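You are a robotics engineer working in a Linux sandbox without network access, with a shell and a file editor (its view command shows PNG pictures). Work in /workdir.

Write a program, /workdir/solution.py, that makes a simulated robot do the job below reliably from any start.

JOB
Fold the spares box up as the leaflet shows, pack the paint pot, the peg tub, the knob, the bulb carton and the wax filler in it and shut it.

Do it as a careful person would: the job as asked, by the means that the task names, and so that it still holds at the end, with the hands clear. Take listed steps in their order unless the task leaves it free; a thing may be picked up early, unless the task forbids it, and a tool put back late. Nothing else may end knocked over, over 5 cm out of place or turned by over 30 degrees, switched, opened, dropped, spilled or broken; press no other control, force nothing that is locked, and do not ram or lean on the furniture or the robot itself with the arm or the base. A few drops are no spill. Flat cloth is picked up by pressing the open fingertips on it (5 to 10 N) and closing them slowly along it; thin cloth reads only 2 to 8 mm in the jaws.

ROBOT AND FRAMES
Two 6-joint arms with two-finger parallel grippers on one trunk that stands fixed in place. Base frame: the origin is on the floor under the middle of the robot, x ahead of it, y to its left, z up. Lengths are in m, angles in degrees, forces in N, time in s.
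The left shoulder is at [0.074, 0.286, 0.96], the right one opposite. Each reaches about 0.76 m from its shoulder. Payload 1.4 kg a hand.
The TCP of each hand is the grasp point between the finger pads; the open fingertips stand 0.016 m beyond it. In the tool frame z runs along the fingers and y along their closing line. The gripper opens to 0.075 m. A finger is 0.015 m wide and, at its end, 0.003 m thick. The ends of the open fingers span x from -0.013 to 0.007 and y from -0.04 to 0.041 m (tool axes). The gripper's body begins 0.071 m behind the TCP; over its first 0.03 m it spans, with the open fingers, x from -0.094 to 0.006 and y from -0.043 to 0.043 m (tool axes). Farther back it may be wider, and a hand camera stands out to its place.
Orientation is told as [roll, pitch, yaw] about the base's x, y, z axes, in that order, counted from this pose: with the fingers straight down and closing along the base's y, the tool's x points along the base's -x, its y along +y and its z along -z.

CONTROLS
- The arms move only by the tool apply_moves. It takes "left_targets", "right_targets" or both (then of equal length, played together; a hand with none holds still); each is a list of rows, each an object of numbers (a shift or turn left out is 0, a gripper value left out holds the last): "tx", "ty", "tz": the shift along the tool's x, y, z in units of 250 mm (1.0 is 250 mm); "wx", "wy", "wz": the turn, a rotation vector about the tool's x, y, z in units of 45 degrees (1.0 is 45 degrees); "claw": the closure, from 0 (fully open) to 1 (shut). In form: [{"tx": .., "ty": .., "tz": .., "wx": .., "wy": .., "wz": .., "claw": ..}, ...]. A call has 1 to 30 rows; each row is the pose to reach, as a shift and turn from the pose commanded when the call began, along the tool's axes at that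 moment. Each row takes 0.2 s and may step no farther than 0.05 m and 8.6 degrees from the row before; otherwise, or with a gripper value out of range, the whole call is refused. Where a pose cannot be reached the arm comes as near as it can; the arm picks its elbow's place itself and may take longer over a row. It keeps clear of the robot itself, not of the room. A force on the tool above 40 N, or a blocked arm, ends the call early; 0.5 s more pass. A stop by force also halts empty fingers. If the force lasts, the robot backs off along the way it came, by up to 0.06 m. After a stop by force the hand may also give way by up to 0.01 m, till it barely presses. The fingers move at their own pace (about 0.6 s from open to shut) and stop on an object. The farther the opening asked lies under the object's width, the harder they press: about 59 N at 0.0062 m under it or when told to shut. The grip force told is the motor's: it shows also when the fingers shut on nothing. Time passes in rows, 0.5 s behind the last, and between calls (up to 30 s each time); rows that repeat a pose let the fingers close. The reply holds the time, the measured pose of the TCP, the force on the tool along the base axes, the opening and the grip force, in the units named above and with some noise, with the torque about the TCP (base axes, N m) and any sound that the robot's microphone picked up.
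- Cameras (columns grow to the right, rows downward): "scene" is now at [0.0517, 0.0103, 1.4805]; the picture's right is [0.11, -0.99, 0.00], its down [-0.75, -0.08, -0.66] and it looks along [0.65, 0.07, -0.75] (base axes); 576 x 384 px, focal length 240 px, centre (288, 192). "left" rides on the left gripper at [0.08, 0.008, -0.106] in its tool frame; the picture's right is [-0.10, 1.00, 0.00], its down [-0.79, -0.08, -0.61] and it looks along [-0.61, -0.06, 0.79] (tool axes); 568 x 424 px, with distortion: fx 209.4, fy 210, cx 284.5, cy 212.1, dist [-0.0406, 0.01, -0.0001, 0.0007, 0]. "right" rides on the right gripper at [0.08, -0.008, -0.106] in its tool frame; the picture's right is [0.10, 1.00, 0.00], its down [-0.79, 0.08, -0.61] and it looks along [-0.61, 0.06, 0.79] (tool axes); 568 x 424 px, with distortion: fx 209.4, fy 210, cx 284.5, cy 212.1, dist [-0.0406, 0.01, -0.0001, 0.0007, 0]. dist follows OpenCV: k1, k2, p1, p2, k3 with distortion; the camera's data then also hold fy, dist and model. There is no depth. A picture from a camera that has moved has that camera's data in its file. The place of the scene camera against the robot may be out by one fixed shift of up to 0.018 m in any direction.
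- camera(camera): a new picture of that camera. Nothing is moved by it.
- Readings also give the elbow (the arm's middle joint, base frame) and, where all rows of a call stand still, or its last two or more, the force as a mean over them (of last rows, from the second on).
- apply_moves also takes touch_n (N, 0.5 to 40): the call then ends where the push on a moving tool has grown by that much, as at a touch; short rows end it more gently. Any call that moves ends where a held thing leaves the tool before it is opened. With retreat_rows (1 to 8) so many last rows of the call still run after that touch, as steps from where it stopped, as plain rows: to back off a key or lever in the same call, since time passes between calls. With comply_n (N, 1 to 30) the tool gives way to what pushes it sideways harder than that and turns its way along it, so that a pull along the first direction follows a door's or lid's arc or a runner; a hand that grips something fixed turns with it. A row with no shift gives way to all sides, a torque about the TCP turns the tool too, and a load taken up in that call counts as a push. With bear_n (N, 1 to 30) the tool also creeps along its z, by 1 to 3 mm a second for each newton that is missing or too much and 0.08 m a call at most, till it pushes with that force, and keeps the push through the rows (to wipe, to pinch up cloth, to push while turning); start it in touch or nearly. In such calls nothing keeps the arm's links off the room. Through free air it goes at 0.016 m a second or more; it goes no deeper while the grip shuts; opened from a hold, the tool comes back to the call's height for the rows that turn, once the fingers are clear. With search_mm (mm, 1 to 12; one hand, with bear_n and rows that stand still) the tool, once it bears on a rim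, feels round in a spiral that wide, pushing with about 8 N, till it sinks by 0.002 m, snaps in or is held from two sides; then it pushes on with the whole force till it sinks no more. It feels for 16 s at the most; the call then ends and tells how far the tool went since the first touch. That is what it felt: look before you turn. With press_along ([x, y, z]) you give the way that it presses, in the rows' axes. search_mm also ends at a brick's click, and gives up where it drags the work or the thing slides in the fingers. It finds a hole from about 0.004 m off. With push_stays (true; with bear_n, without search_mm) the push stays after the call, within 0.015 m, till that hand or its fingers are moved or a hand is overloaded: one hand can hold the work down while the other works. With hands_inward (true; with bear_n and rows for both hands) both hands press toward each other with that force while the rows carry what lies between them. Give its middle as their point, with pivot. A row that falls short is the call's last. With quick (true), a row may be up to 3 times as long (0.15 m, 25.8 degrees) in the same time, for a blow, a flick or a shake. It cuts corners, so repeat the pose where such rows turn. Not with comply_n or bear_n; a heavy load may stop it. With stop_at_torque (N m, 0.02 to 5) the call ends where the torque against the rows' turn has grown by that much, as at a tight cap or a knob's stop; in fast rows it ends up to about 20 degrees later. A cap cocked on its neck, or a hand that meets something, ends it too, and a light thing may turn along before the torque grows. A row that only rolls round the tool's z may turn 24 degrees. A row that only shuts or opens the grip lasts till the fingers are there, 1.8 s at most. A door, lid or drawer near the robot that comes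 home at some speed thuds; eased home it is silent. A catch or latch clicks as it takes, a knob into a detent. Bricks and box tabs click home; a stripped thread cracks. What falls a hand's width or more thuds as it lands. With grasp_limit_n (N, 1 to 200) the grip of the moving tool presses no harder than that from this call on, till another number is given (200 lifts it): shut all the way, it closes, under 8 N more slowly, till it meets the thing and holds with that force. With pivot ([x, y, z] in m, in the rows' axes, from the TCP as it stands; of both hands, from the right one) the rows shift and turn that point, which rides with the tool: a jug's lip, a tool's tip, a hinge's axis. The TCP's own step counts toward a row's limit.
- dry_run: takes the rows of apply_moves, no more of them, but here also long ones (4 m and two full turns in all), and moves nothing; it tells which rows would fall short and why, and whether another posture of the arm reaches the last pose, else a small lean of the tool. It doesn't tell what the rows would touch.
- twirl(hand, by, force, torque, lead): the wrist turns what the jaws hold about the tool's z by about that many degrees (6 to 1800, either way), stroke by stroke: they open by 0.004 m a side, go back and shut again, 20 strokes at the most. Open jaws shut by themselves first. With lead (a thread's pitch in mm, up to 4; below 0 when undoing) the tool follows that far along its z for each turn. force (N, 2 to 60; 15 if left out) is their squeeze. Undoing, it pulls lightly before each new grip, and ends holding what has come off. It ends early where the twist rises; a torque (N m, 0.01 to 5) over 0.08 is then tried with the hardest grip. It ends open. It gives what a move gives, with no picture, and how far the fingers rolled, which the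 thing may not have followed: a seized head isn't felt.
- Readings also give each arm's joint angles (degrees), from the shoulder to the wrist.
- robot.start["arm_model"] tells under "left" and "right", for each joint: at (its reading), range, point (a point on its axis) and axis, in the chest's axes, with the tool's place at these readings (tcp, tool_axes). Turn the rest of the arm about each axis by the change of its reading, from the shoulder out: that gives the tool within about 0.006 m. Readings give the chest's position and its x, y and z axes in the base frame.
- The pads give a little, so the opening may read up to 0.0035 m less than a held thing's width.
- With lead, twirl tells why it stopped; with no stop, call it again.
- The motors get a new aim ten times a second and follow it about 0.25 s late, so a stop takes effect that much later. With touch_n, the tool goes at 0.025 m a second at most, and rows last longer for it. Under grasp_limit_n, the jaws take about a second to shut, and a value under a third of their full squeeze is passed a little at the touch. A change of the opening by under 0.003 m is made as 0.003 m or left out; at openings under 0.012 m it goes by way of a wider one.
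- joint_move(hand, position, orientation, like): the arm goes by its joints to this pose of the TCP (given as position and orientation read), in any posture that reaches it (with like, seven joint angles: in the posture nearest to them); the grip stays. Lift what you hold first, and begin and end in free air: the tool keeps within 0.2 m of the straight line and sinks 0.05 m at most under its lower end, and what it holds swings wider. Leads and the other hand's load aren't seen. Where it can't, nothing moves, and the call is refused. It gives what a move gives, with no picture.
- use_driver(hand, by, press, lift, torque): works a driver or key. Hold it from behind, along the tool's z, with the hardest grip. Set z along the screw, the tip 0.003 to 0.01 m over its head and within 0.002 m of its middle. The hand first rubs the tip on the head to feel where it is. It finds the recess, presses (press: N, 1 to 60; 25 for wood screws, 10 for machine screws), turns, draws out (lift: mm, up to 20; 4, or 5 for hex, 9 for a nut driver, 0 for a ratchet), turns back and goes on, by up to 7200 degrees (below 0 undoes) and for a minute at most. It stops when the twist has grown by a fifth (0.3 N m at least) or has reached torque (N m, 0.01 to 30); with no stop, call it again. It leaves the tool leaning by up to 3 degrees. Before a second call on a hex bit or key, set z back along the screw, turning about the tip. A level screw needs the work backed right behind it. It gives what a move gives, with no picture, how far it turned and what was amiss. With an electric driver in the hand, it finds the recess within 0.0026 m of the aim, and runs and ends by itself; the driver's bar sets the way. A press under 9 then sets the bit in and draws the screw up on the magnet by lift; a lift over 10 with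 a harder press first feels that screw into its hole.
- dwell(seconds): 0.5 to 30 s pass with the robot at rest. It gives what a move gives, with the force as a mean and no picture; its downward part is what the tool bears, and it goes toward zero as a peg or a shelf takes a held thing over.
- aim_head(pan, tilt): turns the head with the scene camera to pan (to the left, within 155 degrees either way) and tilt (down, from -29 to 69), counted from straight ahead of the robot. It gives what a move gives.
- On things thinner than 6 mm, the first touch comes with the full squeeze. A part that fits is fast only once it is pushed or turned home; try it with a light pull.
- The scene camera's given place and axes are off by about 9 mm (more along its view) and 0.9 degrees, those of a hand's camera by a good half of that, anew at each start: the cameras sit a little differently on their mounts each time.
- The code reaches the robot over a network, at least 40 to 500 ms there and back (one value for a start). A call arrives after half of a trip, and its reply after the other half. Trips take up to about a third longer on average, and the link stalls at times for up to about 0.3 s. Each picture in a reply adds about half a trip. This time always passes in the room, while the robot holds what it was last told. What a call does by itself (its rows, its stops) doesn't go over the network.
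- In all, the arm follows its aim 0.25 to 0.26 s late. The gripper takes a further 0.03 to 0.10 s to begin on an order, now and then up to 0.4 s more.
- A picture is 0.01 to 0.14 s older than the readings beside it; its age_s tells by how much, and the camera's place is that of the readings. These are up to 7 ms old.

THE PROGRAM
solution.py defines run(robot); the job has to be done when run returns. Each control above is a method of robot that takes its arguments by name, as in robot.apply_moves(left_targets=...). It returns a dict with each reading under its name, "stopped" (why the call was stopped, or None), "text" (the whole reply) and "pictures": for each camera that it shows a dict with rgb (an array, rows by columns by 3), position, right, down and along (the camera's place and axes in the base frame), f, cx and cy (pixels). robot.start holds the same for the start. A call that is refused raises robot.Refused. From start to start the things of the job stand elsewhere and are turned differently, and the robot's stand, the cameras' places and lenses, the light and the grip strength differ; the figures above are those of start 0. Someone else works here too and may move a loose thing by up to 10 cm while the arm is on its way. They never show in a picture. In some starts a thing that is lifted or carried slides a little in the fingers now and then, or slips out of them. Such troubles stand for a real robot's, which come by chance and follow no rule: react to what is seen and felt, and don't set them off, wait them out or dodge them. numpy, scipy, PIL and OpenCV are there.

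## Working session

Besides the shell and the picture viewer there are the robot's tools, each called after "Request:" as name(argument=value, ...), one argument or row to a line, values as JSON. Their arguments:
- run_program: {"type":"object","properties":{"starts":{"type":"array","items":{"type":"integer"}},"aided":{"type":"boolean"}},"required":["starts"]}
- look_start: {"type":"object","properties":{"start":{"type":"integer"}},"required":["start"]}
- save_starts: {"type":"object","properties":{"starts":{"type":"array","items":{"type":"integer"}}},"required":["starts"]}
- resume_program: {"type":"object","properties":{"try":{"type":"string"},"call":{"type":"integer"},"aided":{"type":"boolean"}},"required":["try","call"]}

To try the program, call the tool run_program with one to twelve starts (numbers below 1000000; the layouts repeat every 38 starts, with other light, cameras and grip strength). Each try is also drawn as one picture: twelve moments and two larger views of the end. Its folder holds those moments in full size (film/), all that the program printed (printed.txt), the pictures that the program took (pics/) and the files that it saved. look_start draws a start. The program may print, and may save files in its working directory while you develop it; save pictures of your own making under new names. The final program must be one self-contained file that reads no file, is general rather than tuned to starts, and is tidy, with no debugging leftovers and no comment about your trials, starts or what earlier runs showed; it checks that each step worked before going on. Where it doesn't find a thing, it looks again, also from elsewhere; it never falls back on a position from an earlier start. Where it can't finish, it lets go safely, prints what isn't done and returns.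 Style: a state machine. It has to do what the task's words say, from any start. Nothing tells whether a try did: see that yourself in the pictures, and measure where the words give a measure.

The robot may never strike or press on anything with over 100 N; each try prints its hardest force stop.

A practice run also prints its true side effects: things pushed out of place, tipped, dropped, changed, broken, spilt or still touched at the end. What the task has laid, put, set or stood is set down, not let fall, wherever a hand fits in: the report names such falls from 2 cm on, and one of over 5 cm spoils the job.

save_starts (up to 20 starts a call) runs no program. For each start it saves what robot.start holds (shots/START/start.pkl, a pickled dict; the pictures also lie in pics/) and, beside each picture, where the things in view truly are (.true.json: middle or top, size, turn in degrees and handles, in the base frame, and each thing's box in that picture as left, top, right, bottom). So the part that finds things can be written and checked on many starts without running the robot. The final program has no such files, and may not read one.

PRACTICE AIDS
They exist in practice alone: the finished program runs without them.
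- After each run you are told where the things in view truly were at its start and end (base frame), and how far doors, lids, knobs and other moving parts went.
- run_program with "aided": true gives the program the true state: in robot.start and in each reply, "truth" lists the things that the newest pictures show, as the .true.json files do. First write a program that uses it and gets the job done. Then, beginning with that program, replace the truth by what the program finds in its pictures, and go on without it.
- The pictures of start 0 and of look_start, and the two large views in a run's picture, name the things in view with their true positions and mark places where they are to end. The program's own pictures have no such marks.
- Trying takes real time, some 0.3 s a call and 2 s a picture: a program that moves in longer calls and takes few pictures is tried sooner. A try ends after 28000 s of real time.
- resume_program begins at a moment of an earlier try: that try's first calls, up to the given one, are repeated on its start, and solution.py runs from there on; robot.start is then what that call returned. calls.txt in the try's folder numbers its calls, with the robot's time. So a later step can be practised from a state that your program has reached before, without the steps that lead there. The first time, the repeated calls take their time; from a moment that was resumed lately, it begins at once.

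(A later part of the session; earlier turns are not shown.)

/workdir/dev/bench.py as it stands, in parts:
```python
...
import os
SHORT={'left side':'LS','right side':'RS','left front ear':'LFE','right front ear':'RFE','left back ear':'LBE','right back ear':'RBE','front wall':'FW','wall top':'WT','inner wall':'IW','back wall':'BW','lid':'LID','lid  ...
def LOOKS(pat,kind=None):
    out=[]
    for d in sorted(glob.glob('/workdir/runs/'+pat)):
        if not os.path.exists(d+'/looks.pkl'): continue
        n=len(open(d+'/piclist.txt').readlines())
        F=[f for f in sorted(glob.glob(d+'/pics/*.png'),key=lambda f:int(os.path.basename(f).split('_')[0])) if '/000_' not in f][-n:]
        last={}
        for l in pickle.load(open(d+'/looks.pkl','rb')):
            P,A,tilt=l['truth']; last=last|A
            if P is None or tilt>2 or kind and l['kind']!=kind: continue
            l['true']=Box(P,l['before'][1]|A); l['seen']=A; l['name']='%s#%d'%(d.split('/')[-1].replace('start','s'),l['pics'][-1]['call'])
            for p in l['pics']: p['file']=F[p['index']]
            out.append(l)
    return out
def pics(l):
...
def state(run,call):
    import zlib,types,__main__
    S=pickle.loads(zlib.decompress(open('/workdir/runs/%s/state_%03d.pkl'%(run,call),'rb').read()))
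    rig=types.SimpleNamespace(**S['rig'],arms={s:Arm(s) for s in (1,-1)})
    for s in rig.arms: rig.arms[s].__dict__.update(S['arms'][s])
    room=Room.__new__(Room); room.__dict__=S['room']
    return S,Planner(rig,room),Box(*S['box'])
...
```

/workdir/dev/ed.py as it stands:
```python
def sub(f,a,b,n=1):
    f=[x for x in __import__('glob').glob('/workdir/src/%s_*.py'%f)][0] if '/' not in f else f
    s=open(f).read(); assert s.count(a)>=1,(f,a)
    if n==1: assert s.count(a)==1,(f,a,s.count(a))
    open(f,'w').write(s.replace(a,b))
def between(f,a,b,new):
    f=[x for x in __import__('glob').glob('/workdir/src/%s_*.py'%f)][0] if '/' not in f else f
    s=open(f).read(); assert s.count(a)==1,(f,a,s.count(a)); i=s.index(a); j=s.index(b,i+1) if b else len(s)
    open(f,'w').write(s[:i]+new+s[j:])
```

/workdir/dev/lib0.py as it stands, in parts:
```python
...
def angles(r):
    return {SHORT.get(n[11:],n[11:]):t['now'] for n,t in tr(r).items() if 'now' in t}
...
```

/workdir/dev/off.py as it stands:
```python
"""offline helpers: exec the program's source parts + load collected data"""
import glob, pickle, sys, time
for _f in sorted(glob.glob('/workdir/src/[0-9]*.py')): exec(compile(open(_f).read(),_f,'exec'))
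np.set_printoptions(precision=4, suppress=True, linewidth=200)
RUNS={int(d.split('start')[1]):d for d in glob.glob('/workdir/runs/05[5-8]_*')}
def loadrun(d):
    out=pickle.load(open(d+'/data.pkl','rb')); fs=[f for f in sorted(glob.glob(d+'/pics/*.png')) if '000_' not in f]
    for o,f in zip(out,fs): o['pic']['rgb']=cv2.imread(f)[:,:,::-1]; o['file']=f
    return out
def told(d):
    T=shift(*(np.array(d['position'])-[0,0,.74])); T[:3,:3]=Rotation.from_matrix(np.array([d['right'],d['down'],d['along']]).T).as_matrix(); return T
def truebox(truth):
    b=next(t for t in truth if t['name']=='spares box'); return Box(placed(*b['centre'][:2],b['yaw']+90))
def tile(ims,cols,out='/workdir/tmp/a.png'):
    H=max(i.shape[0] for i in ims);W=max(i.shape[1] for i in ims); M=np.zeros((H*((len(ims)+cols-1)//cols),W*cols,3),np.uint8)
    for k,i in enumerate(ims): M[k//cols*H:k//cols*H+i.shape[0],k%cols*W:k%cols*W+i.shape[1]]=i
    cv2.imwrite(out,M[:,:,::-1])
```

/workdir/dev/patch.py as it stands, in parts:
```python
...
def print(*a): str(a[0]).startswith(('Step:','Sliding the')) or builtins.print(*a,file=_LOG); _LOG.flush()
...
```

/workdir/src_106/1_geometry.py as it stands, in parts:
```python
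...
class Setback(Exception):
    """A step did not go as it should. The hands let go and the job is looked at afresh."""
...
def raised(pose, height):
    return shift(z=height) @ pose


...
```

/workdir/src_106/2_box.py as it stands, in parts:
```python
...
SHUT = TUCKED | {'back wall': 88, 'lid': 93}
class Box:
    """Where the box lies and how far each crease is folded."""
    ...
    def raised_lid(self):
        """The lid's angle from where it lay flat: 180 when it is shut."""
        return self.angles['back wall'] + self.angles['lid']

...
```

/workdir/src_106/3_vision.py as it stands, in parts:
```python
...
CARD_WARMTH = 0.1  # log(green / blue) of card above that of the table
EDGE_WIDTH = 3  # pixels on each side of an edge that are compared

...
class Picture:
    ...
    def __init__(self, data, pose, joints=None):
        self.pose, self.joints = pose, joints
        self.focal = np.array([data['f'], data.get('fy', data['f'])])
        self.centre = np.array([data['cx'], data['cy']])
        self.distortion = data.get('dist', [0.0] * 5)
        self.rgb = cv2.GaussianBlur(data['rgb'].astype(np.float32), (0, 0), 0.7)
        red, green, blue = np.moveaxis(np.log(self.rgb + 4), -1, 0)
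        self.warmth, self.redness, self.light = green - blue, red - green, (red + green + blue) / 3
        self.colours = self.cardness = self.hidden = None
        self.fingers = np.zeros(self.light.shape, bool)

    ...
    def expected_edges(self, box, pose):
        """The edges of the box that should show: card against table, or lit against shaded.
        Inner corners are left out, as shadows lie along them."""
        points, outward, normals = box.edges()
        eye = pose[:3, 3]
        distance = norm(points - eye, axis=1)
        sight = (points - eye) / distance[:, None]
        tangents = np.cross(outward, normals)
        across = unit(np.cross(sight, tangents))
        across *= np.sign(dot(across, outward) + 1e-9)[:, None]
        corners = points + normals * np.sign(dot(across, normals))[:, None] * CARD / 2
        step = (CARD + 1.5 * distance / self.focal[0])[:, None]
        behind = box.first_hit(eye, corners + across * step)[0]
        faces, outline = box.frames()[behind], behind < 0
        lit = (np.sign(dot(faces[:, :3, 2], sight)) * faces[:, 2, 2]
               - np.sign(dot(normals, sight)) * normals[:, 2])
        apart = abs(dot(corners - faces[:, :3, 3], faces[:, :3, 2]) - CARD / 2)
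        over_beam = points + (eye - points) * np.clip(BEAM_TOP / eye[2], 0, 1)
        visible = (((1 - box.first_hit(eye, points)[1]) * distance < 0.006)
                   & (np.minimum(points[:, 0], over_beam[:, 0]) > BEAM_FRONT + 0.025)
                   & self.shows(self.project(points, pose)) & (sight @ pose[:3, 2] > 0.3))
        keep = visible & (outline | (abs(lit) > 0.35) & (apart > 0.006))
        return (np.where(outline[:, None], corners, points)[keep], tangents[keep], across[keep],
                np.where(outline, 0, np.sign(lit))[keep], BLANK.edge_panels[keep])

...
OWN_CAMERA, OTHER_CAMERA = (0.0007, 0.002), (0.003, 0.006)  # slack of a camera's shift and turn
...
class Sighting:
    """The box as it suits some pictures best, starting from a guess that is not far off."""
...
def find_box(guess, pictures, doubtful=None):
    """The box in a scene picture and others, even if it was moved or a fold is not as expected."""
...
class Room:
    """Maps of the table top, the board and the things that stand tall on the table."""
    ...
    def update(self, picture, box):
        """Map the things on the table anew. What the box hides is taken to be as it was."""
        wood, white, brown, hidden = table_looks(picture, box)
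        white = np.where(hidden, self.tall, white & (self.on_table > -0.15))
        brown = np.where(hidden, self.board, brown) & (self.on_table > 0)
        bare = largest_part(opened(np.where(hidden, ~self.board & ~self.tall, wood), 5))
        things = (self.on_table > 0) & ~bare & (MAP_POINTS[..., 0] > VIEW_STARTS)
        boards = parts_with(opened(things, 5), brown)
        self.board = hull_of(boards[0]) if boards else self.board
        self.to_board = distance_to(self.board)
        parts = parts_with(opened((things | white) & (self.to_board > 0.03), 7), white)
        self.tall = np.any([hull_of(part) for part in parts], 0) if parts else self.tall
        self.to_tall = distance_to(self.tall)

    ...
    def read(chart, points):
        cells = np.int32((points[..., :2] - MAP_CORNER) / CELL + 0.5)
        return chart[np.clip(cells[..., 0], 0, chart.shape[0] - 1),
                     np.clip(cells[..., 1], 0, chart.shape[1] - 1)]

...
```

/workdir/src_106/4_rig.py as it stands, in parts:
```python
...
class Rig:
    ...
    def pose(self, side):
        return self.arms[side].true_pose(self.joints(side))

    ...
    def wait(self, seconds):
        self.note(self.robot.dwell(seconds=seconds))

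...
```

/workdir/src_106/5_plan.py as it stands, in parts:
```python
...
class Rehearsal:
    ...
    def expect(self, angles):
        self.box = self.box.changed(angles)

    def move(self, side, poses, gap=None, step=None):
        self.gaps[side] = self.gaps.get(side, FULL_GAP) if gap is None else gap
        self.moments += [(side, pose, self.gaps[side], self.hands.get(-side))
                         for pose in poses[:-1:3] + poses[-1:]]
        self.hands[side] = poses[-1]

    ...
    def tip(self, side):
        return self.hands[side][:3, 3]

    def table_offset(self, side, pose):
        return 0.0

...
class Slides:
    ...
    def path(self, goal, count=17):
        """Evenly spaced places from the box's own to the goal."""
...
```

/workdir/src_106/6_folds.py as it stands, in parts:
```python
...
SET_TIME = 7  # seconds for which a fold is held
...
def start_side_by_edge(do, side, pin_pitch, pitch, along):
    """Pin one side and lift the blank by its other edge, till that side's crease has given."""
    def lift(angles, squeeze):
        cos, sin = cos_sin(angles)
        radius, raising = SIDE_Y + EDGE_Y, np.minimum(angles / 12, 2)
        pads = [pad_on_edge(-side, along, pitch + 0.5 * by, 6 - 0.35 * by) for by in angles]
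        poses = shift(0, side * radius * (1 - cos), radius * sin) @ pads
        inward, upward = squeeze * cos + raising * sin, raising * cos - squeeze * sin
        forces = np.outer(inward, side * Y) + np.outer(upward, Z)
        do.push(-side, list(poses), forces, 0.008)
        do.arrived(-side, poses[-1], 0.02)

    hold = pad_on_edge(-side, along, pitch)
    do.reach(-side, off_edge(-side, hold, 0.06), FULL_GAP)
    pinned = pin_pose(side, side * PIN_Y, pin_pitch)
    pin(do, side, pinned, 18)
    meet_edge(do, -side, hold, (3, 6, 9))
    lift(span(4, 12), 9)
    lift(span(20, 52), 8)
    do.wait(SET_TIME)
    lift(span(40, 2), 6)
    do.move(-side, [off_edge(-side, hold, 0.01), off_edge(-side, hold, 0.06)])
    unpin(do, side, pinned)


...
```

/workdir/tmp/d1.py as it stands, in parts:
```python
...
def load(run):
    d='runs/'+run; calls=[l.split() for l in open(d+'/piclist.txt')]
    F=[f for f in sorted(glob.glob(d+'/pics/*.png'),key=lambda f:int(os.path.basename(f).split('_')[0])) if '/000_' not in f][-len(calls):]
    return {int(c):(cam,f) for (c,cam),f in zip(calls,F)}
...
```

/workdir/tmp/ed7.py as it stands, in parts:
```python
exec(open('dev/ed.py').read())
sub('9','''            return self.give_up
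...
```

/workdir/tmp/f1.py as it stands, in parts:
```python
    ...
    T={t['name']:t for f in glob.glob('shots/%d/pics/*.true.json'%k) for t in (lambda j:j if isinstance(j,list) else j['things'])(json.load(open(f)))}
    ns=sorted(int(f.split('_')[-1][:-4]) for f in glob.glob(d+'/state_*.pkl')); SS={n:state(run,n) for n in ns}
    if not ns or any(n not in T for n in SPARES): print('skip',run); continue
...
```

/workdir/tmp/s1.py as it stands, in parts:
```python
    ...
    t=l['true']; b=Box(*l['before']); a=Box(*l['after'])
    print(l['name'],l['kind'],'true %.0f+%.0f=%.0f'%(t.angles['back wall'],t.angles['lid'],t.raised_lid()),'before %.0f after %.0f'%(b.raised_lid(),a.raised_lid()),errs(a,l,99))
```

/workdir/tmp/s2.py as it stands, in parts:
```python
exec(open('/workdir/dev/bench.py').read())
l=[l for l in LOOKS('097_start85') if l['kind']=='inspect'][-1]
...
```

```bash
cd /workdir; python3 - <<'E'
exec(open('dev/ed.py').read())
sub('3',"""        self.colours = self.cardness = self.hidden = None
""","""        self.colours = self.cardness = self.hidden = self.to_board = None
""")
sub('3',"""        Inner corners are left out, as shadows lie along them.\"\"\"""","""        Left out are inner corners, where shadows lie, and card against the brown board.\"\"\"""")
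sub('3',"""        keep = visible & (outline | (abs(lit) > 0.35) & (apart > 0.006))
""","""        if self.to_board is not None:
            backdrop = points - sight * points[:, 2:] / np.minimum(sight[:, 2:], -0.05)
            visible &= ~outline | (Room.read(self.to_board, backdrop) > BOARD_MARGIN)
        keep = visible & (outline | (abs(lit) > 0.35) & (apart > 0.006))
""")
sub('3',"""EDGE_WIDTH = 3""","""BOARD_MARGIN = 0.01
EDGE_WIDTH = 3""")
E
cat > tmp/s3.py <<'E'
exec(open('/workdir/dev/bench.py').read())
import zlib
def board(d):
    ns=sorted(int(f.split('_')[-1][:-4]) for f in glob.glob(d+'/state_*.pkl')); return {n:pickle.loads(zlib.decompress(open(d+'/state_%03d.pkl'%n,'rb').read()))['room']['to_board'] for n in ns[-1:]}[ns[-1]]
def ALL(pat):
    for d in sorted(glob.glob('/workdir/runs/'+pat)):
        if not os.path.exists(d+'/looks.pkl'): continue
        n=len(open(d+'/piclist.txt').readlines())
        F=[f for f in sorted(glob.glob(d+'/pics/*.png'),key=lambda f:int(os.path.basename(f).split('_')[0])) if '/000_' not in f][-n:]
        B=board(d)
        for l in pickle.load(open(d+'/looks.pkl','rb')):
            l['name']='%s#%d'%(d.split('/')[-1].replace('start','s'),l['pics'][-1]['call']); l['board']=B
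            for p in l['pics']: p['file']=F[p['index']]
            yield l
if __name__=='__main__':
  for pat in ('097*','100*','104*'):
    for l in ALL(pat):
        b=Box(*l['before'])
        if b.raised_lid()<158: continue
        P=pics(l); out=[]
        for m in (None,0.01,0.02):
            for p in P: p.to_board=l['board'] if m else None
            BOARD_MARGIN=m
            s=find_box(b,P,'lid') if l['kind']=='inspect' else Sighting(b,P,(OWN_CAMERA,OTHER_CAMERA),0.35)
            out.append('%.0f+%.0f=%.0f sh %.2f'%(s.box.angles['back wall'],s.box.angles['lid'],s.box.raised_lid(),s.share))
        A=l['truth'][1]
        print(l['name'],l['kind'],' | '.join(out),'true %.0f'%(A.get('back wall',0)+A.get('lid',0)),flush=True)
E
OMP_NUM_THREADS=1 timeout 570 python3 tmp/s3.py
```

```text
097_s109#978 inspect 90+89=179 sh 0.89 | 91+88=179 sh 0.95 | 91+87=178 sh 0.95 true 182
097_s110#861 inspect 91+89=180 sh 0.92 | 91+88=179 sh 0.96 | 92+88=179 sh 0.96 true 183
097_s76#871 inspect 87+91=178 sh 0.84 | 87+91=178 sh 0.89 | 87+91=178 sh 0.88 true 180
097_s80#1149 inspect 89+90=179 sh 0.91 | 89+90=179 sh 0.95 | 89+90=179 sh 0.95 true 182
097_s85#1056 inspect 91+84=175 sh 0.87 | 91+84=174 sh 0.92 | 91+84=175 sh 0.92 true 180
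097_s86#926 inspect 91+86=177 sh 0.89 | 91+85=176 sh 0.93 | 91+84=175 sh 0.92 true 181
097_s87#972 inspect 87+92=178 sh 0.91 | 87+91=178 sh 0.93 | 87+91=178 sh 0.93 true 182
097_s89#1066 inspect 87+86=172 sh 0.88 | 87+86=172 sh 0.92 | 87+86=172 sh 0.92 true 172
097_s89#1069 look 87+86=173 sh 0.87 | 86+86=172 sh 0.92 | 86+86=172 sh 0.92 true 172
097_s89#1079 inspect 87+92=179 sh 0.89 | 87+92=179 sh 0.93 | 87+92=179 sh 0.93 true 0
104_s168#898 inspect 85+93=179 sh 0.87 | 85+93=179 sh 0.92 | 85+93=179 sh 0.90 true 0
104_s168#901 look 87+90=177 sh 0.82 | 87+90=177 sh 0.82 | 87+90=177 sh 0.82 true 0
104_s168#917 inspect 86+93=179 sh 0.87 | 86+93=179 sh 0.91 | 86+93=179 sh 0.91 true 0
104_s169#896 inspect 88+85=173 sh 0.88 | 88+85=173 sh 0.92 | 88+85=173 sh 0.92 true 0
104_s169#899 look 86+86=172 sh 0.84 | 86+86=172 sh 0.85 | 86+86=172 sh 0.85 true 0
104_s169#915 inspect 87+93=179 sh 0.89 | 87+93=180 sh 0.94 | 87+93=180 sh 0.94 true 0
104_s170#861 inspect 90+83=173 sh 0.87 | 90+83=172 sh 0.91 | 90+82=172 sh 0.90 true 0
104_s170#864 look 89+85=173 sh 0.87 | 87+84=171 sh 0.88 | 87+83=170 sh 0.88 true 0
104_s170#880 inspect 90+85=175 sh 0.91 | 89+85=174 sh 0.94 | 90+83=173 sh 0.94 true 0
104_s173#878 inspect 90+90=180 sh 0.91 | 90+90=180 sh 0.91 | 90+90=180 sh 0.92 true 0
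104_s173#881 look 89+89=179 sh 0.88 | 89+89=179 sh 0.88 | 89+89=179 sh 0.88 true 0
104_s173#897 inspect 88+91=179 sh 0.93 | 88+91=179 sh 0.93 | 89+91=179 sh 0.93 true 0
104_s174#938 inspect 89+83=172 sh 0.84 | 88+84=172 sh 0.91 | 89+84=172 sh 0.93 true 0
104_s174#941 look 88+91=179 sh 0.92 | 87+85=172 sh 0.93 | 87+83=170 sh 0.92 true 0
104_s174#954 inspect 90+82=172 sh 0.85 | 90+83=173 sh 0.93 | 90+81=171 sh 0.93 true 0
104_s174#957 look 87+87=174 sh 0.85 | 86+85=172 sh 0.87 | 87+84=171 sh 0.87 true 0
104_s174#973 inspect 90+82=172 sh 0.85 | 90+83=173 sh 0.93 | 90+82=172 sh 0.94 true 0
104_s174#976 look 87+90=176 sh 0.80 | 86+87=174 sh 0.85 | 86+82=168 sh 0.84 true 0
104_s174#992 inspect 89+82=172 sh 0.85 | 90+83=173 sh 0.94 | 90+82=172 sh 0.94 true 0
104_s174#995 look 87+87=174 sh 0.85 | 87+87=174 sh 0.89 | 87+85=172 sh 0.89 true 0
104_s174#1011 inspect 90+83=173 sh 0.85 | 90+83=173 sh 0.93 | 90+82=172 sh 0.94 true 0
104_s174#1014 look 89+83=172 sh 0.78 | 84+86=171 sh 0.84 | 85+79=165 sh 0.83 true 0
104_s174#1027 inspect 87+86=172 sh 0.85 | 87+85=172 sh 0.89 | 87+85=172 sh 0.88 true 0
104_s174#1030 look 87+89=177 sh 0.85 | 87+89=177 sh 0.85 | 87+89=177 sh 0.86 true 0
104_s174#1046 inspect 84+86=170 sh 0.85 | 84+86=170 sh 0.90 | 84+95=179 sh 0.89 true 0
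104_s174#1049 look 88+89=177 sh 0.85 | 88+89=177 sh 0.85 | 88+89=177 sh 0.87 true 0
104_s174#1065 inspect 84+94=178 sh 0.80 | 84+94=178 sh 0.85 | 85+94=178 sh 0.89 true 0
104_s179#912 inspect 88+91=179 sh 0.91 | 88+90=179 sh 0.93 | 89+83=172 sh 0.93 true 0
104_s179#915 look 88+88=177 sh 0.83 | 88+88=177 sh 0.82 | 88+88=176 sh 0.87 true 0
104_s179#931 inspect 87+92=179 sh 0.92 | 88+91=179 sh 0.93 | 88+91=179 sh 0.93 true 0
104_s181#818 inspect 88+91=178 sh 0.93 | 88+91=178 sh 0.93 | 88+90=178 sh 0.93 true 0
104_s181#821 look 88+89=177 sh 0.88 | 88+89=177 sh 0.88 | 88+89=177 sh 0.88 true 0
104_s181#837 inspect 88+91=179 sh 0.93 | 88+91=179 sh 0.93 | 88+91=179 sh 0.93 true 0
104_s183#902 inspect 89+90=179 sh 0.95 | 89+90=179 sh 0.95 | 89+90=179 sh 0.95 true 0
104_s183#905 look 88+89=177 sh 0.76 | 88+89=177 sh 0.76 | 88+89=177 sh 0.76 true 0
104_s183#921 inspect 88+91=179 sh 0.94 | 88+91=179 sh 0.94 | 88+91=179 sh 0.94 true 0
```

```bash
cd /workdir; cp src_106/3_vision.py src/; cat dev/build; cat dev/patch.py
```

```text
#!/usr/bin/env python3
"""dev/build [final] [key=value ...] [resume=RUN:CALL] [exp=file]"""
import sys,glob,base64
src=''.join(open(f).read() for f in sorted(glob.glob('/workdir/src/[0-9]*.py')))
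if sys.argv[1:]!=['final']:
    opt={k:(int(v) if v.lstrip('-').isdigit() else v) for k,v in (a.split('=') for a in sys.argv[1:])}; st=''
    if 'resume' in opt:
        r,c=opt['resume'].split(':'); d=sorted(glob.glob('/workdir/runs/%s*'%r))[0]; c=int(c); import pickle,zlib
        f=max((int(f.split('_')[-1][:-4]),f) for f in glob.glob(d+'/state_*.pkl') if int(f.split('_')[-1][:-4])<=c)[1]; S=pickle.loads(zlib.decompress(open(f,'rb').read()))
        for n,side,C,*_ in pickle.load(open(d+'/moves.pkl','rb')):
            if S['n']<n<=c: S['rig']['commanded'][side]=C
        S['n']=c; st=base64.b64encode(zlib.compress(pickle.dumps(S))).decode(); print(f,S['state'])
    src+='\nOPT=%r\n'%opt+open('/workdir/dev/patch.py').read()+(open(opt['exp']).read() if 'exp' in opt else '')+'\nSTATE=%r\n'%st
compile(src,'s','exec'); open('/workdir/solution.py','w').write(src)
# ======================= DEV PATCH =======================
import builtins, pickle, time, base64, zlib, traceback
_LOG=open('log.txt','w')
def print(*a): str(a[0]).startswith(('Step:','Sliding the')) or builtins.print(*a,file=_LOG); _LOG.flush()
SHORT={'left side':'LS','right side':'RS','left front ear':'LFE','right front ear':'RFE','left back ear':'LBE','right back ear':'RBE','front wall':'FW','wall top':'WT','inner wall':'IW','back wall':'BW','lid':'LID','lid flap':'TK','left lid wing':'LW','right lid wing':'RW'}
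class D: pics=0; n=0; truth={}; G=None; looks=[]; job=None; last={}; t=0
class Proxy:
    def __init__(s,r): s._r=r; s.start=r.start; s.Refused=r.Refused
    def __getattr__(s,k):
        f=getattr(s._r,k)
        def g(**kw):
            D.n+=1; r=f(**kw); D.t=r.get('t',D.t)
            if k=='camera':
                for t in r.get('truth') or []: D.truth[t['name']]=dict(t,call=D.n)
                D.pics+=1; open('piclist.txt','a').write('%d %s\n'%(D.n,kw['camera']))
            else:
                x=[l for l in r['text'].split('\n') if l.strip() and not l.startswith(('left_','right_','chest','head','t:','left joints','right joints','stopped in','stops so far'))]
                if r.get('stopped') or x: print('  #%d'%D.n,k,r.get('stopped') or '',' / '.join(x)[:260])
            return r
        return g
def true_box(since):
    T={k:v for k,v in D.truth.items() if v['call']>since}
    if 'spares box' not in T: return None,{},0
    b=T['spares box']; A=[(0,0)]; B=[b['centre'][:2]]
    for n,p in (('left side',(0,.1065)),('right side',(0,-.1065)),('front wall',(-.0766,0)),('back wall',(.0766,0))):
        if 'spares box '+n in T: A.append(p); B.append(T['spares box '+n]['pivot'][:2])
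    A,B=np.array(A),np.array(B); yaw=b['yaw']+90
    if len(A)>2 and b['tilt']<3:
        a,c=A-A.mean(0),B-B.mean(0); yaw=np.degrees(np.arctan2((a[:,0]*c[:,1]-a[:,1]*c[:,0]).sum(),(a*c).sum()))
    P=placed(0,0,yaw); P[:2,3]=B.mean(0)-P[:2,:2]@A.mean(0)
    return (P if D.G is None else D.G@P),{k[11:]:v['now'] for k,v in T.items() if 'now' in v},b['tilt']
def fp(p): return '(%.3f %.3f %.1f)'%tuple(place_of(p))
def snap(tag='',always=True):
    n=D.n; D.job.rig.robot.camera(camera='scene'); P,A,tilt=true_box(n)
    ch={k:v for k,v in A.items() if abs(v-D.last.get(k,0))>2}; D.last.update(ch)
    mv=P is not None and distance_between(place_of(P),D.last.get('P',np.zeros(3)))>.004
    if mv: D.last['P']=place_of(P)
    if always or ch or mv: print('  #%d'%D.n,tag,fp(P) if mv else '','tilt %d'%tilt if tilt else '',' '.join('%s=%.0f'%(SHORT[k],v) for k,v in ch.items()))
_pic=Rig.picture
def picture(self,side=None):
    p=_pic(self,side); p.call=D.n; p.index=D.pics-1; p.side=side; return p
Rig.picture=picture
def watch(name):
    f=getattr(Performer,name)
    def g(self,*a,**k):
        before=self.box; n=D.n; pics=[]; op=self.rig.picture; err=None; t0=time.process_time()
        self.rig.picture=lambda side=None:(pics.append(op(side)),pics[-1])[1]
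        try: out=f(self,*a,**k)
        except Setback as e: err=e; out=None
        finally: del self.rig.picture
        if not pics:
            if err: raise err
            return out
        P,A,tilt=true_box(pics[0].call-1)
        D.looks.append(dict(kind=name,args=a,before=(before.pose,before.angles),after=(self.box.pose,self.box.angles),truth=(P,A,tilt),hands={s:(self.rig.pose(s),self.rig.gap(s),self.rig.joints(s)) for s in (1,-1)},
            pics=[dict(call=p.call,index=p.index,side=p.side,pose=p.pose,colours=p.colours,f=p.focal[0],fy=p.focal[1],cx=p.centre[0],cy=p.centre[1],dist=p.distortion) for p in pics]))
        pickle.dump(D.looks,open('looks.pkl','wb'))
        if P is None: print(' %s #%d'%(name,D.n),fp(self.box.pose),' '.join('%s=%.0f'%(SHORT[k],v) for k,v in self.box.angles.items() if k!='floor' and abs(v-before.angles[k])>3),err or '')
        else:
            d=(place_of(self.box.pose)-place_of(P))*[1e3,1e3,1]
            if name=='inspect' or err or abs(d).max()>3 or any(abs(self.box.angles[k]-v)>5 for k,v in A.items()): print(' %s #%d'%(name,D.n),fp(P),'err %.0f %.0f %.1f'%tuple(d),'tilt %d'%tilt if tilt else '',' '.join('%s=%.0f%s'%(SHORT[k],v,'(%+.0f)'%(self.box.angles[k]-v) if abs(self.box.angles[k]-v)>3 else '') for k,v in A.items() if abs(v-D.last.get(k,0))>2 or abs(self.box.angles[k]-v)>5),err or '')
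            D.last.update(A); D.last['P']=place_of(P)
            if OPT.get('truth'):
                self.box=Box(P if OPT['truth']>1 or err or abs(d).max()>6 else self.box.pose,before.angles|A); err=None
        if err: raise err
        return out
    setattr(Performer,name,g)
watch('look'); watch('inspect')
def trace(name):
    f=getattr(Performer,name)
    def g(self,side,*a,**k):
        try: return f(self,side,*a,**k)
        finally:
            if OPT.get('snap') and (OPT['snap']==1 or any(w==D.job.task or w in D.job.task for w in OPT['snap'].split(','))):
                r=self.rig; e=(inv(self.box.pose)@r.pose(side))[:3,3]-(inv(self.box.pose)@r.aim(side))[:3,3]; fr=traceback.extract_stack()[-2]
                snap('%s %s:%d %s lag%s g%.0f F%s'%(name,fr.name[:10],fr.lineno%100,'LR'[side<0],np.int32(np.round(e*1e3)),r.gap(side)*1e3,np.int32(r.reading[r.arms[side].name+'_contact_force'])),norm(e)>.008 and name=='move' or name in('grip','jaws') and .004<r.gap(side)<.02)
    setattr(Performer,name,g)
for _n in ('move','grip','push','jaws'): trace(_n)
_send=Rig.send; D.moves=[]
def send(self,paths,gap=None,**k):
    out=_send(self,paths,gap,**k)
    for side in paths: n=self.arms[side].name; D.moves.append((D.n,side,self.commanded[side],self.read_pose(side),self.reading[n+'_contact_force'],self.reading[n+'_ft_torque']))
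    return out
Rig.send=send
def save_state(job,state):
    r=job.rig; S=dict(state=state,n=D.n,G=D.G,rig={k:v for k,v in r.__dict__.items() if k not in('robot','reading','arms','picture')},arms={s:a.__dict__ for s,a in r.arms.items()},room=job.room.__dict__,box=(job.do.box.pose,job.do.box.angles),
        job={k:v for k,v in job.__dict__.items() if k not in('rig','room','planner','do','packer')},packed=job.packer.packed,last=job.packer.last_known)
    open('state_%03d.pkl'%D.n,'wb').write(zlib.compress(pickle.dumps(S)))
def stage(name):
    f=getattr(Job,name)
    def g(self):
        if name in('position','inspect','fold') or name.startswith(('pack','shut','pick')): save_state(self,name)
        if name in ('fold',): print('== %s #%d t=%.0f'%(self.task,D.n,D.t),fp(self.do.box.pose),*(self.style or {}).values())
        elif name not in('inspect','position'): print('== %s #%d t=%.0f'%(name,D.n,D.t))
        if name=='position' and OPT.get('until') in self.due: return None
        if name=='fold' and OPT.get('once') and D.last.get('folded'): return None
        if name=='fold': D.last['folded']=1
        out=f(self)
        if name=='fold' and OPT.get('once'): self.do.inspect(); return None
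        if name=='survey':
            P=true_box(0)[0]
            if P is not None: D.G=None; D.G=self.do.box.pose@inv(true_box(0)[0]); print('gauge',fp(D.G))
        return out
    g.__name__=name; setattr(Job,name,g)
for _n in [k for k,v in vars(Job).items() if callable(v) and v.__code__.co_argcount==1 and k!='steps_left']: stage(_n)
_find=Packer.find
def find(self,name,pictures,*a):
    ok=_find(self,name,pictures,*a); t=D.truth.get(name); hand=pictures[0].side
    if t and t['call']>=pictures[0].call and ok and D.G is not None:
        c=carry(D.G,np.array([t['centre']])-[0,0,.74+SPARES[name].height/2])[0]; P=self.where(name); d=(P[:3,3]-c)*1e3
        y=wrap(place_of(P)[2]-t['yaw']-place_of(D.G)[2],180)*(not SPARES[name].round)
        if len(pictures)>1 or norm(d)>18: print('  find',name,len(pictures),hand,'err %.0f %.0f %.0f, %.0f'%(*d,y),'tilt %d'%t['tilt'] if t['tilt'] else '')
    elif not ok and (hand or t and t['call']>=pictures[0].call): print('  not seen',name,len(pictures),hand,'#%d'%D.n)
    return ok
Packer.find=find
_tr=Packer.transfer
def transfer(self,name,plan):
    v=plan.hold[:3,2]; print('  %s %s room %.0f worth %.0f head %d tilt %.0f %.0f'%(name,'LR'[plan.side<0],plan.room*1e3,plan.worth*1e3,plan.heading,*np.degrees(np.arcsin(v[:2]))),fp(self.where(name)),'->',fp(inv(self.do.box.pose)@plan.goal)); return _tr(self,name,plan)
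Packer.transfer=transfer
_ch=Planner.best_place
def best_place(self,step,styles,box,slides):
    r=_ch(self,step,styles,box,slides)
    print('  choose',*getattr(step,'keywords',{}).values(),'room %.0f'%(r[0]*1e3),'(%.3f %.3f %.0f)'%tuple(r[1]),*(r[2] or {}).values())
    return r
Planner.best_place=best_place
MOST_SETBACKS=OPT.get('setbacks',MOST_SETBACKS)
def run(robot):
    try:
        if STATE:
            S=pickle.loads(zlib.decompress(base64.b64decode(STATE))); job=D.job=Job.__new__(Job); r=job.rig=Rig.__new__(Rig); r.robot=Proxy(robot); r.sounds=''; r.asked_gaps={1:.075,-1:.075}; r.__dict__.update(S['rig']); r.arms={s:Arm(s) for s in (1,-1)}
            for s in r.arms: r.arms[s].__dict__.update(S['arms'][s])
            D.G=S['G']; D.n=S['n']; r.wait(.5); job.room=Room.__new__(Room); job.room.__dict__=dict(tall=S['room']['to_tall']<0)|S['room']; job.planner=Planner(r,job.room); job.do=Performer(r,job.planner,Box(*S['box'])); job.made=set(); job.__dict__.update(S['job']); job.tries['setbacks']=0
            job.packer=Packer(job.do); job.packer.packed=S.get('packed',{}); job.packer.last_known=S['last']
            if not isinstance(job.room.spares,dict): job.room.spares={n:shift(*c[:2],.012) for n,c in zip(SPARES,job.room.spares)}
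            if 'experiment' in globals(): save_state(job,S['state']); return experiment(job,job.do,r)
            job.run(getattr(job,OPT.get('state',S['state'])))
        else:
            job=D.job=Job(Proxy(robot)); job.run(job.survey)
    except Exception: print(traceback.format_exc()[-1500:])
    finally: pickle.dump(D.moves,open('moves.pkl','wb')); print('END #%d t=%.0f cpu=%.0f'%(D.n,D.t,time.process_time()))
```

```bash
cd /workdir; cat > tmp/s4.py <<'E'
exec(open('/workdir/dev/bench.py').read())
import re
for d in sorted(glob.glob('runs/104*')+glob.glob('runs/100*')):
    log=open(d+'/log.txt').read(); 
    m=[int(x) for x in re.findall(r'== shutting #(\d+)',log)]
    print(d,len(m),'pressing',log.count('== pressing'),re.findall(r'== shutting #\d+ t=\d+ (.*)',log), log.split('\n')[-3][:20])
E
python3 tmp/s4.py; grep -n "def true_pose" -B2 -A14 src/1_geometry.py; grep -n "def pushing" -A12 src/1_geometry.py; sed -n 60,171p src/4_rig.py
```

```text
runs/100_start128 0 pressing 0 [] Not done: left side 
runs/100_start130 0 pressing 0 [] Not done: left side 
runs/100_start131 0 pressing 0 [] Not done: left side 
runs/100_start132 0 pressing 0 [] Not done: left side 
runs/100_start133 0 pressing 0 [] Not done: left side 
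runs/100_start134 0 pressing 0 [] Not done: left side 
runs/100_start135 0 pressing 0 [] Not done: left side 
runs/100_start136 0 pressing 0 [] Not done: left side 
runs/100_start139 0 pressing 0 [] Not done: left side 
runs/100_start141 0 pressing 0 [] Not done: left side 
runs/100_start142 0 pressing 0 [] Not done: left side 
runs/100_start143 0 pressing 0 [] Not done: left side 
runs/104_start168 1 pressing 1 ['(0.503 -0.067 -30.5) -1 25 20'] Done: the box is fol
runs/104_start169 1 pressing 1 ['(0.474 0.003 -22.1) -1 25 10'] Done: the box is fol
runs/104_start170 1 pressing 1 ['(0.460 0.130 30.3) 1 25 10'] Done: the box is fol
runs/104_start171 0 pressing 0 [] Not done: packing, s
runs/104_start172 0 pressing 0 [] Not done: left side,
runs/104_start173 1 pressing 1 ['(0.418 0.113 39.3) 1 25 20'] Done: the box is fol
runs/104_start174 1 pressing 5 ['(0.440 0.115 44.6) 1 25 20'] Done: the box is fol
runs/104_start177 0 pressing 0 [] Not done: packing, s
runs/104_start179 1 pressing 1 ['(0.436 0.119 40.9) 1 25 20'] Done: the box is fol
runs/104_start180 10 pressing 0 ['(0.458 0.150 30.4) 1 25 10', '(0.462 0.133 28.0) 1 25 20', '(0.461 0.124 27.2) 1 25 10', '(0.462 0.114 26.2) 1 25 20', '(0.463 0.107 24.6) 1 25 10', '(0.465 0.099 23.0) 1 25 20', '(0.465 0.094 22.1) 1 35 20', '(0.465 0.090 21.8) 1 25 0', '(0.445 0.157 32.6) 1 15 20', '(0.445 0.154 32.4) 1 15 20'] Not done: left lid w
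runs/104_start181 1 pressing 1 ['(0.435 0.086 34.6) 1 25 20'] Done: the box is fol
runs/104_start183 1 pressing 1 ['(0.455 0.134 31.9) 1 25 20'] Done: the box is fol
214-        return self.offsets + self.sag * self.torques(joints, -Z, (-0.03, 0.0, -0.126))
215-
216:    def true_pose(self, joints):
217-        return self.stand @ self.links(joints + self.misreading(joints))[-1]
218-
219-    def joints_for(self, pose):
220-        """The readings at which the hand truly is at a pose."""
221-        joints = self.solve(inv(self.stand) @ pose)[0]
222-        return joints - self.misreading(joints - self.offsets)
223-
224-    def nearest_joints(self, pose):
225-        """The readings for a pose, or for a slightly different one if it is just out of reach."""
226-        def misfit(joints):
227-            return vector_from(inv(pose) @ self.true_pose(joints)) / np.repeat([0.012, 0.35], 3)
228-
229-        joints = self.joints_for(pose)
230-        if (joints == np.clip(joints, *EASY_RANGE)).all():
237:    def pushing(self, pose, force):
238-        """Where to aim the soft arm so that the fingertips stay at a pose and push with a force."""
239-        joints = self.nearest_joints(pose)
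240-        return self.true_pose(joints + self.torques(joints, force) / JOINT_STIFFNESS)
241-
242-    def digging(self, poses, ways):
243-        """How hard fingertips that rub these ways over the table are dug into it by friction, as
244-        the joints give. Near 1 they jam."""
245-        joints = self.reach(poses)[0]
246-        lifting = self.torques(joints, Z) / JOINT_STIFFNESS
247-        return dot(lifting, self.torques(joints, ways)) / dot(lifting, self.torques(joints, Z))
248-
249-    def reach(self, pose):
        return self.arms[side].true_pose(self.joints(side))

    def aim(self, side):
        """Where the hand has been told to be; it lies beyond whatever the hand presses on."""
        arm = self.arms[side]
        return arm.true_pose(arm.solve(self.commanded[side])[0])

    def gap(self, side):
        return self.reading[f'{self.arms[side].name}_finger_gap']

    def grip_force(self, side):
        return self.reading[f'{self.arms[side].name}_grip_force']

    def grips(self, side):
        """Whether the jaws are shut on something."""
        return self.grip_force(side) > 3 and self.gap(side) > 0.001

    def upward_force(self, side):
        return self.reading[f'{self.arms[side].name}_contact_force'][2]

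    def resync(self, side, share=1.0):
        """Take the measured pose for the commanded one, where that is no longer known."""
        self.commanded[side] = between(self.commanded[side], self.read_pose(side), share)

    def rows(self, side, poses, gap):
        origin, rows = inv(self.commanded[side] @ inv(TIP_FROM_TCP)), []
        for pose in poses:
            change = vector_from(origin @ pose @ inv(TIP_FROM_TCP)) / ROW_UNITS
            rows.append(dict(zip(('tx', 'ty', 'tz', 'wx', 'wy', 'wz'), change.tolist())))
            if gap is not None:
                rows[-1]['claw'] = float(np.clip(1 - gap / FULL_GAP, 0, 1))
        return rows

    def send(self, paths, gap=None, **options):
        """Play poses, given as readings, by one hand or both. Returns why they were stopped."""
        if gap is not None:
            self.asked_gaps |= dict.fromkeys(paths, gap)
        for first in range(0, max(map(len, paths.values())), 30):
            parts = {side: poses[first:first + 30] for side, poses in paths.items()}
            targets = {f'{SIDE_NAME[side]}_targets': self.rows(side, poses, gap)
                       for side, poses in parts.items()}
            try:
                self.note(self.robot.apply_moves(**targets, **options))
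            except self.robot.Refused as refusal:
                raise Setback(f'a move was refused: {refusal}') from None
            stopped = self.reading['stopped']
            self.commanded |= {side: poses[-1] for side, poses in parts.items()}
            for side, name in SIDE_NAME.items():
                if (f'{name} hand out of reach' in self.reading['text']
                        or stopped and (side in parts or f'{name} hand' in stopped)):
                    self.resync(side)
            shortfalls = re.findall(r'short by ([\d.]+) m', self.reading['text'])
            if stopped or any(float(shortfall) > 0.012 for shortfall in shortfalls):
                return stopped or 'out of reach'
        return None

    def move(self, side, poses, gap=None, step=0.02):
        """Move the fingertips through these poses along straight lines."""
        self.move_together({side: poses}, gap, step)

    def move_together(self, paths, gap=None, step=0.02):
        dense = {side: [self.aim(side)] for side in paths}
        for poses in zip(*paths.values()):
            legs = [(rows, rows[-1], pose) for rows, pose in zip(dense.values(), poses)]
            count = max(rows_needed(start, end, step) for _, start, end in legs)
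            for rows, start, end in legs:
                rows += [between(start, end, (k + 1) / count) for k in range(count)]
        for side, rows in dense.items():
            arm = self.arms[side]
            dense[side] = arm.links(np.array([arm.nearest_joints(row) for row in rows[1:]]))[-1]
        stopped = self.send(dense, gap)
        if stopped and not self.false_alarm(stopped, gap):
            raise Setback(f'a move was stopped: {stopped}')
        if stopped:
            nearest = norm(np.array(paths[side]) - self.pose(side), axis=(1, 2)).argmin()
            self.move_together({side: poses[nearest:] for side, poses in paths.items()}, gap, step)

    def false_alarm(self, stopped, gap):
        """Whether the robot has taken card that yields between the jaws for a lost load."""
        side = LEFT if 'left hand' in stopped else RIGHT
        unloaded = gap is not None or self.asked_gaps[side] > 0
        on_card = self.grips(side) and self.gap(side) < 0.013
        return 'held thing' in stopped and (unloaded or on_card)

    def swing(self, side, route, gap=None):
        """Move through a list of joint angles, evenly in the joints."""
        arm, dense = self.arms[side], []
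        for start, end in zip([arm.solve(self.commanded[side])[0]] + route[:-1], route):
            fine = arm.links(np.linspace(start, end, 11))[-1]
            changes = np.array([vector_from(change) for change in inv(fine[:-1]) @ fine[1:]])
            count = 10 * max(norm(changes[:, :3], axis=1).max() / 0.04,
                             np.degrees(norm(changes[:, 3:], axis=1).max()) / ROW_TURN)
            dense += list(np.linspace(start, end, int(count) + 2)[1:])
        stopped = self.send({side: arm.links(np.array(dense + dense[-1:]))[-1]}, gap)
        if stopped:
            raise Setback(f'the {arm.name} arm was stopped: {stopped}')
        self.resync(side, 0.3)

    def jaws(self, side, gap, force=200):
        self.send({side: [self.commanded[side]]}, gap, grasp_limit_n=force)
        return self.gap(side)

    def wait(self, seconds):
        self.note(self.robot.dwell(seconds=seconds))

    def aim_head(self, pan):
        self.note(self.robot.aim_head(pan=pan, tilt=HEAD_TILT))

    def camera_pose(self, side, joints):
        arm = self.arms[side]
        return arm.true_pose(joints) @ self.camera_seats[side] @ arm.mount
```

```bash
cd /workdir; grep -n "class Rehearsal" -A62 src/5_plan.py | grep -n "def " ; python3 - <<'E'
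exec(open('dev/ed.py').read())
sub('6',"""        do.wait(SET_TIME)
        do.move(side, [pose, raised(pose, 0.025)], step=0.01)
    do.expect(SHUT)""","""        do.wait(SET_TIME)
        do.pressed_down(side, pose, 0.01)
        do.move(side, [pose, raised(pose, 0.025)], step=0.01)
    do.expect(SHUT)""")
sub('7',"""    def table_offset(""","""    def pressed_down(self, side, pose, within):
        if self.tip(side)[2] > pose[2, 3] + within:
            raise Setback('the lid does not go down')

    def table_offset(""")
E
grep -n "arrived" src/5*.py; grep -n "made" src/*.py dev/patch.py | cut -c1-150
```

```text
4:41-    def __init__(self, box):
8:45-    def angle(self, name):
11:48-    def expect(self, angles):
14:51-    def move(self, side, poses, gap=None, step=None):
20:57-    def reach(self, side, pose, gap):
23:60-    def leave(self, side):
26:63-    def tip(self, side):
29:66-    def table_offset(self, side, pose):
32:69-    def jaws(self, side, gap, force=None):
35:72-    def grip(self, side, reads):
38:75-    def heard(self, sound):
41:78-    def pinch(self, side, gap):
44:81-    def push(self, side, poses, forces, step=None):
47:84-    def lever(self, side, path, stride, most):
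50:87-    def steer(self, side, path, most):
53:90-    def skim(self, side, path):
57:94-    def press(self, side, pose, force=None):
60:97-    def _pass(self, *arguments, **options):
src/5_plan.py:100:    look = wait = arrived = _pass
src/5_plan.py:159:        self.tried = collections.Counter()  # how often each step has been made in each style
src/5_plan.py:224:        """Where and how a step is best made: on a coarse grid, then on a fine one round that."""
src/9_job.py:6:# which these can be made, the best first.
src/9_job.py:69:        self.tries, self.made = collections.Counter(), set()
src/9_job.py:160:        if name == 'pressing' and name not in self.made:  # the last millimetres do not show
src/9_job.py:206:        self.made.add(self.task)
dev/patch.py:132:            D.G=S['G']; D.n=S['n']; r.wait(.5); job.room=Room.__new__(Room); job.room.__dict__=dict(tall=S['room']['to_tall']<0)|S['r
```

```bash
cd /workdir; sed -n 1,215p src/5_plan.py
```

```text
# ---------------------------------------------------------------------------------------------
# Planning: where the box has to lie for a step, and how the arms get to their poses
# ---------------------------------------------------------------------------------------------

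AMPLE, ENOUGH, SCANT = 0.028, 0.012, 0.002  # room to spare
PLACES = grid(span(0.27, 0.55, 0.02), span(-0.16, 0.28, 0.02), span(-48, 104, 4))  # x, y, yaw
NEARBY = grid(span(-0.02, 0.02, 0.005), span(-0.02, 0.02, 0.005), span(-8, 8, 2))
LID_UP = 25  # degrees from which the lid counts as raised
BESIDE_LID = 0.045  # how far a spare has to be from under it for a hand to get there
NO_LOAD = np.zeros((0, 4))  # a load is given as balls in the hand frame


def leaning(side, lean=0.0, pitch=0.0, yaw=0.0):
    """A hand that leans out to one side, its fingers pitched forward, turned about their line."""
    return turn(X, -side * lean) @ turn(Y, -pitch) @ turn(Z, yaw) @ DOWN


def parked_pose(side):
    """Out of the scene camera's view of the table."""
    return shift(0.275, 0.455 * side, 0.315) @ turn(Z, 35 * side) @ leaning(side, pitch=35)


def watching_pose(side):
    """Out of the way, with the hand's camera on the place where the box is worked on."""
    return shift(0.36, 0.03 + 0.27 * side, 0.27) @ turn(Z, -60 * side) @ leaning(side, pitch=25)


def facing_pose(side):
    """Another view of that place, from nearer the robot."""
    return shift(0.34, 0.03 + 0.17 * side, 0.3) @ turn(Z, -25 * side) @ leaning(side, pitch=35)


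def distance_between(places, place):
    change = places - place
    return np.hypot(change[..., 0], change[..., 1]) + 0.003 * abs(change[..., 2])


class Rehearsal:
    """Takes the place of a Performer to note the poses that a step needs, in the box frame."""

    def __init__(self, box):
        self.box = box.changed(pose=np.eye(4))
        self.hands, self.gaps, self.moments = {}, {}, []

    def angle(self, name):
        return self.box.angles[name]

    def expect(self, angles):
        self.box = self.box.changed(angles)

    def move(self, side, poses, gap=None, step=None):
        self.gaps[side] = self.gaps.get(side, FULL_GAP) if gap is None else gap
        self.moments += [(side, pose, self.gaps[side], self.hands.get(-side))
                         for pose in poses[:-1:3] + poses[-1:]]
        self.hands[side] = poses[-1]

    def reach(self, side, pose, gap):
        self.move(side, [pose], gap)

    def leave(self, side):
        self.hands.pop(side, None)

    def tip(self, side):
        return self.hands[side][:3, 3]

    def table_offset(self, side, pose):
        return 0.0

    def jaws(self, side, gap, force=None):
        self.gaps[side] = gap

    def grip(self, side, reads):
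        self.gaps[side] = reads[1]

    def heard(self, sound):
        return True

    def pinch(self, side, gap):
        return True

    def push(self, side, poses, forces, step=None):
        self.move(side, poses)

    def lever(self, side, path, stride, most):
        self.move(side, path[::4] + path[-1:])

    def steer(self, side, path, most):
        self.move(side, path)

    def skim(self, side, path):
        self.move(side, path)
        return 0.0

    def press(self, side, pose, force=None):
        self.move(side, [pose])

    def _pass(self, *arguments, **options):
        """What happens without a change of pose needs no rehearsal."""

    look = wait = arrived = _pass
    sink = press


class Slides:
    """The roomiest ways along which the box can be slid from where it lies."""

    SCALE = np.array([1, 1, 0.005])  # a degree's turn moves the lid's end by about so much

    def __init__(self, planner, box):
        self.room_at = lambda places: planner.box_room(box, placed(*places.T), passing=True)
        self.nodes = np.vstack([place_of(box.pose), PLACES])
        self.tree = cKDTree(self.nodes * self.SCALE)
        room = self.room_at(self.nodes)
        self.tolls = self.toll(room)
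        lengths, near = self.tree.query(self.tree.data, 27)
        costs = (lengths * (self.tolls[:, None] + self.tolls[near]) / 2).ravel()
        graph = csr_matrix((costs, near.ravel(), np.arange(0, near.size + 1, 27)))
        self.costs, before = dijkstra(graph, False, 0, return_predecessors=True)
        self.before = before = np.maximum(before, 0)
        self.worst = np.where(room < room[0], room, AMPLE)
        while before.any():
            self.worst, before = np.minimum(self.worst, self.worst[before]), before[before]

    @staticmethod
    def toll(room):
        return 1 + (np.maximum(0.055 - room, 0) / 0.02) ** 4

    def last_nodes(self, places):
        lengths, near = self.tree.query(places * self.SCALE, 8)
        best = (self.costs[near] + 1.5 * lengths * self.tolls[near]).argmin(1)
        return near[np.arange(len(places)), best]

    def narrowest(self, places):
        """The least room on the way to each place, where that is less than the box has now."""
        return self.worst[self.last_nodes(places)]

    def path(self, goal, count=17):
        """Evenly spaced places from the box's own to the goal."""
        def lengths(places):
            return norm(np.diff(places, axis=0) * self.SCALE, axis=1)

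        nodes = list(self.last_nodes(goal[None]))
        while nodes[-1]:
            nodes.append(self.before[nodes[-1]])
        corners = np.vstack([self.nodes[nodes[::-1]], goal])
        along = np.r_[0, np.cumsum(lengths(corners))]
        path = np.stack([np.interp(np.linspace(0, along[-1], count), along, values)
                         for values in corners.T], 1)
        paths = [np.linspace(corners[0], goal, count)]
        for _ in range(6):
            path = np.vstack([path[0], (path[:-2] + 2 * path[1:-1] + path[2:]) / 4, goal])
            paths.append(path)
        return min(paths, key=lambda path: lengths(path) @ self.toll(self.room_at(path[1:])))


class Planner:
    def __init__(self, rig, room):
        self.arms, self.camera_seats, self.room = rig.arms, rig.camera_seats, room
        self.tried = collections.Counter()  # how often each step has been made in each style

    def box_room(self, box, poses, passing=False):
        """How much room the box has, folded as it is, at each of these poses. In passing, card
        that lies flat may go under the beam."""
        points = carry(poses, box.changed(pose=np.eye(4)).edges()[0][::4])
        floor = carry(poses, BLANK.corners[0])
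        on_table = np.minimum(Room.read(self.room.on_table, points).min(-1) + 0.075,
                              Room.read(self.room.on_table, floor).min(-1) + 0.015)
        from_beam = points[..., 0] - BEAM_FRONT
        from_beam = np.where(passing & (points[..., 2] < 0.008), 0.022 + from_beam / 8, from_beam)
        beside = np.minimum(self.room.clearance(points, np.zeros(points.shape[-2])),
                            from_beam.min(-1))
        for spare in self.room.spares.values() if box.raised_lid() > LID_UP else ():
            in_the_open = box.beside((inv(poses) @ spare)[..., :3, 3]) - BESIDE_LID
            beside = np.minimum(beside, in_the_open)
        return np.minimum(on_table, 1.5 * (beside + 0.004))

    def arm_room(self, side, poses, other_poses, hand=hand_balls(0.05)):
        """How much room an arm has at each of these poses, beside the other arm at its own."""
        joints, room = self.arms[side].reach(poses)
        balls = self.arms[side].balls(joints)
        other_balls = self.arms[-side].balls(self.arms[-side].reach(other_poses)[0])
        middles = carry(poses, hand[:, :3])
        over_table = np.where(middles[..., 2] < 0.008, Room.read(self.room.on_table, middles), 1)
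        return np.min([room, trunk_clearance(*balls) - 0.004, self.room.from_tall(*balls),
                       ball_clearance(*balls, *other_balls) - 0.008,
                       self.room.clearance(middles, hand[:, 3]), over_table.min(-1)], 0)

    def step_room(self, moments, poses, room, least):
        """The least room during a step, for the box at each pose; exact only above `least`."""
        room = np.minimum(room, AMPLE)
        mixed = sorted(enumerate(moments), key=lambda entry: entry[0] % 7)
        for thorough, (_, (side, hand, gap, other)) in itertools.product((False, True), mixed):
            alive = np.flatnonzero(room > least)
            if not len(alive):
                break
            if thorough:
                beside = parked_pose(-side) if other is None else poses[alive] @ other
                found = self.arm_room(side, poses[alive] @ hand, beside, hand_balls(gap))
            else:
                found = self.arms[side].reach(poses[alive] @ hand)[1]
            room[alive] = np.minimum(room[alive], found)
        return room

    def choose(self, step, styles, box, places, on_the_way=AMPLE):
        """The best of these places and styles for a step: its room, the place and the style."""
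        poses = placed(*places.T)
        free = np.minimum(self.box_room(box, poses), on_the_way)
        effort = 0.012 * distance_between(places, place_of(box.pose))
        best = (-0.02, -0.02, places[0], None)
        for ranks in sorted(grid(*(range(len(ways)) for ways in styles.values())), key=sum):
            style = {name: ways[rank] for (name, ways), rank in zip(styles.items(), ranks)}
            doubt = 0.005 * self.tried[step, *style.values()]
            cost = effort + 0.0012 * sum(ranks) + doubt
            if best[0] + cost.min() < AMPLE:
                rehearsal = Rehearsal(box)
```

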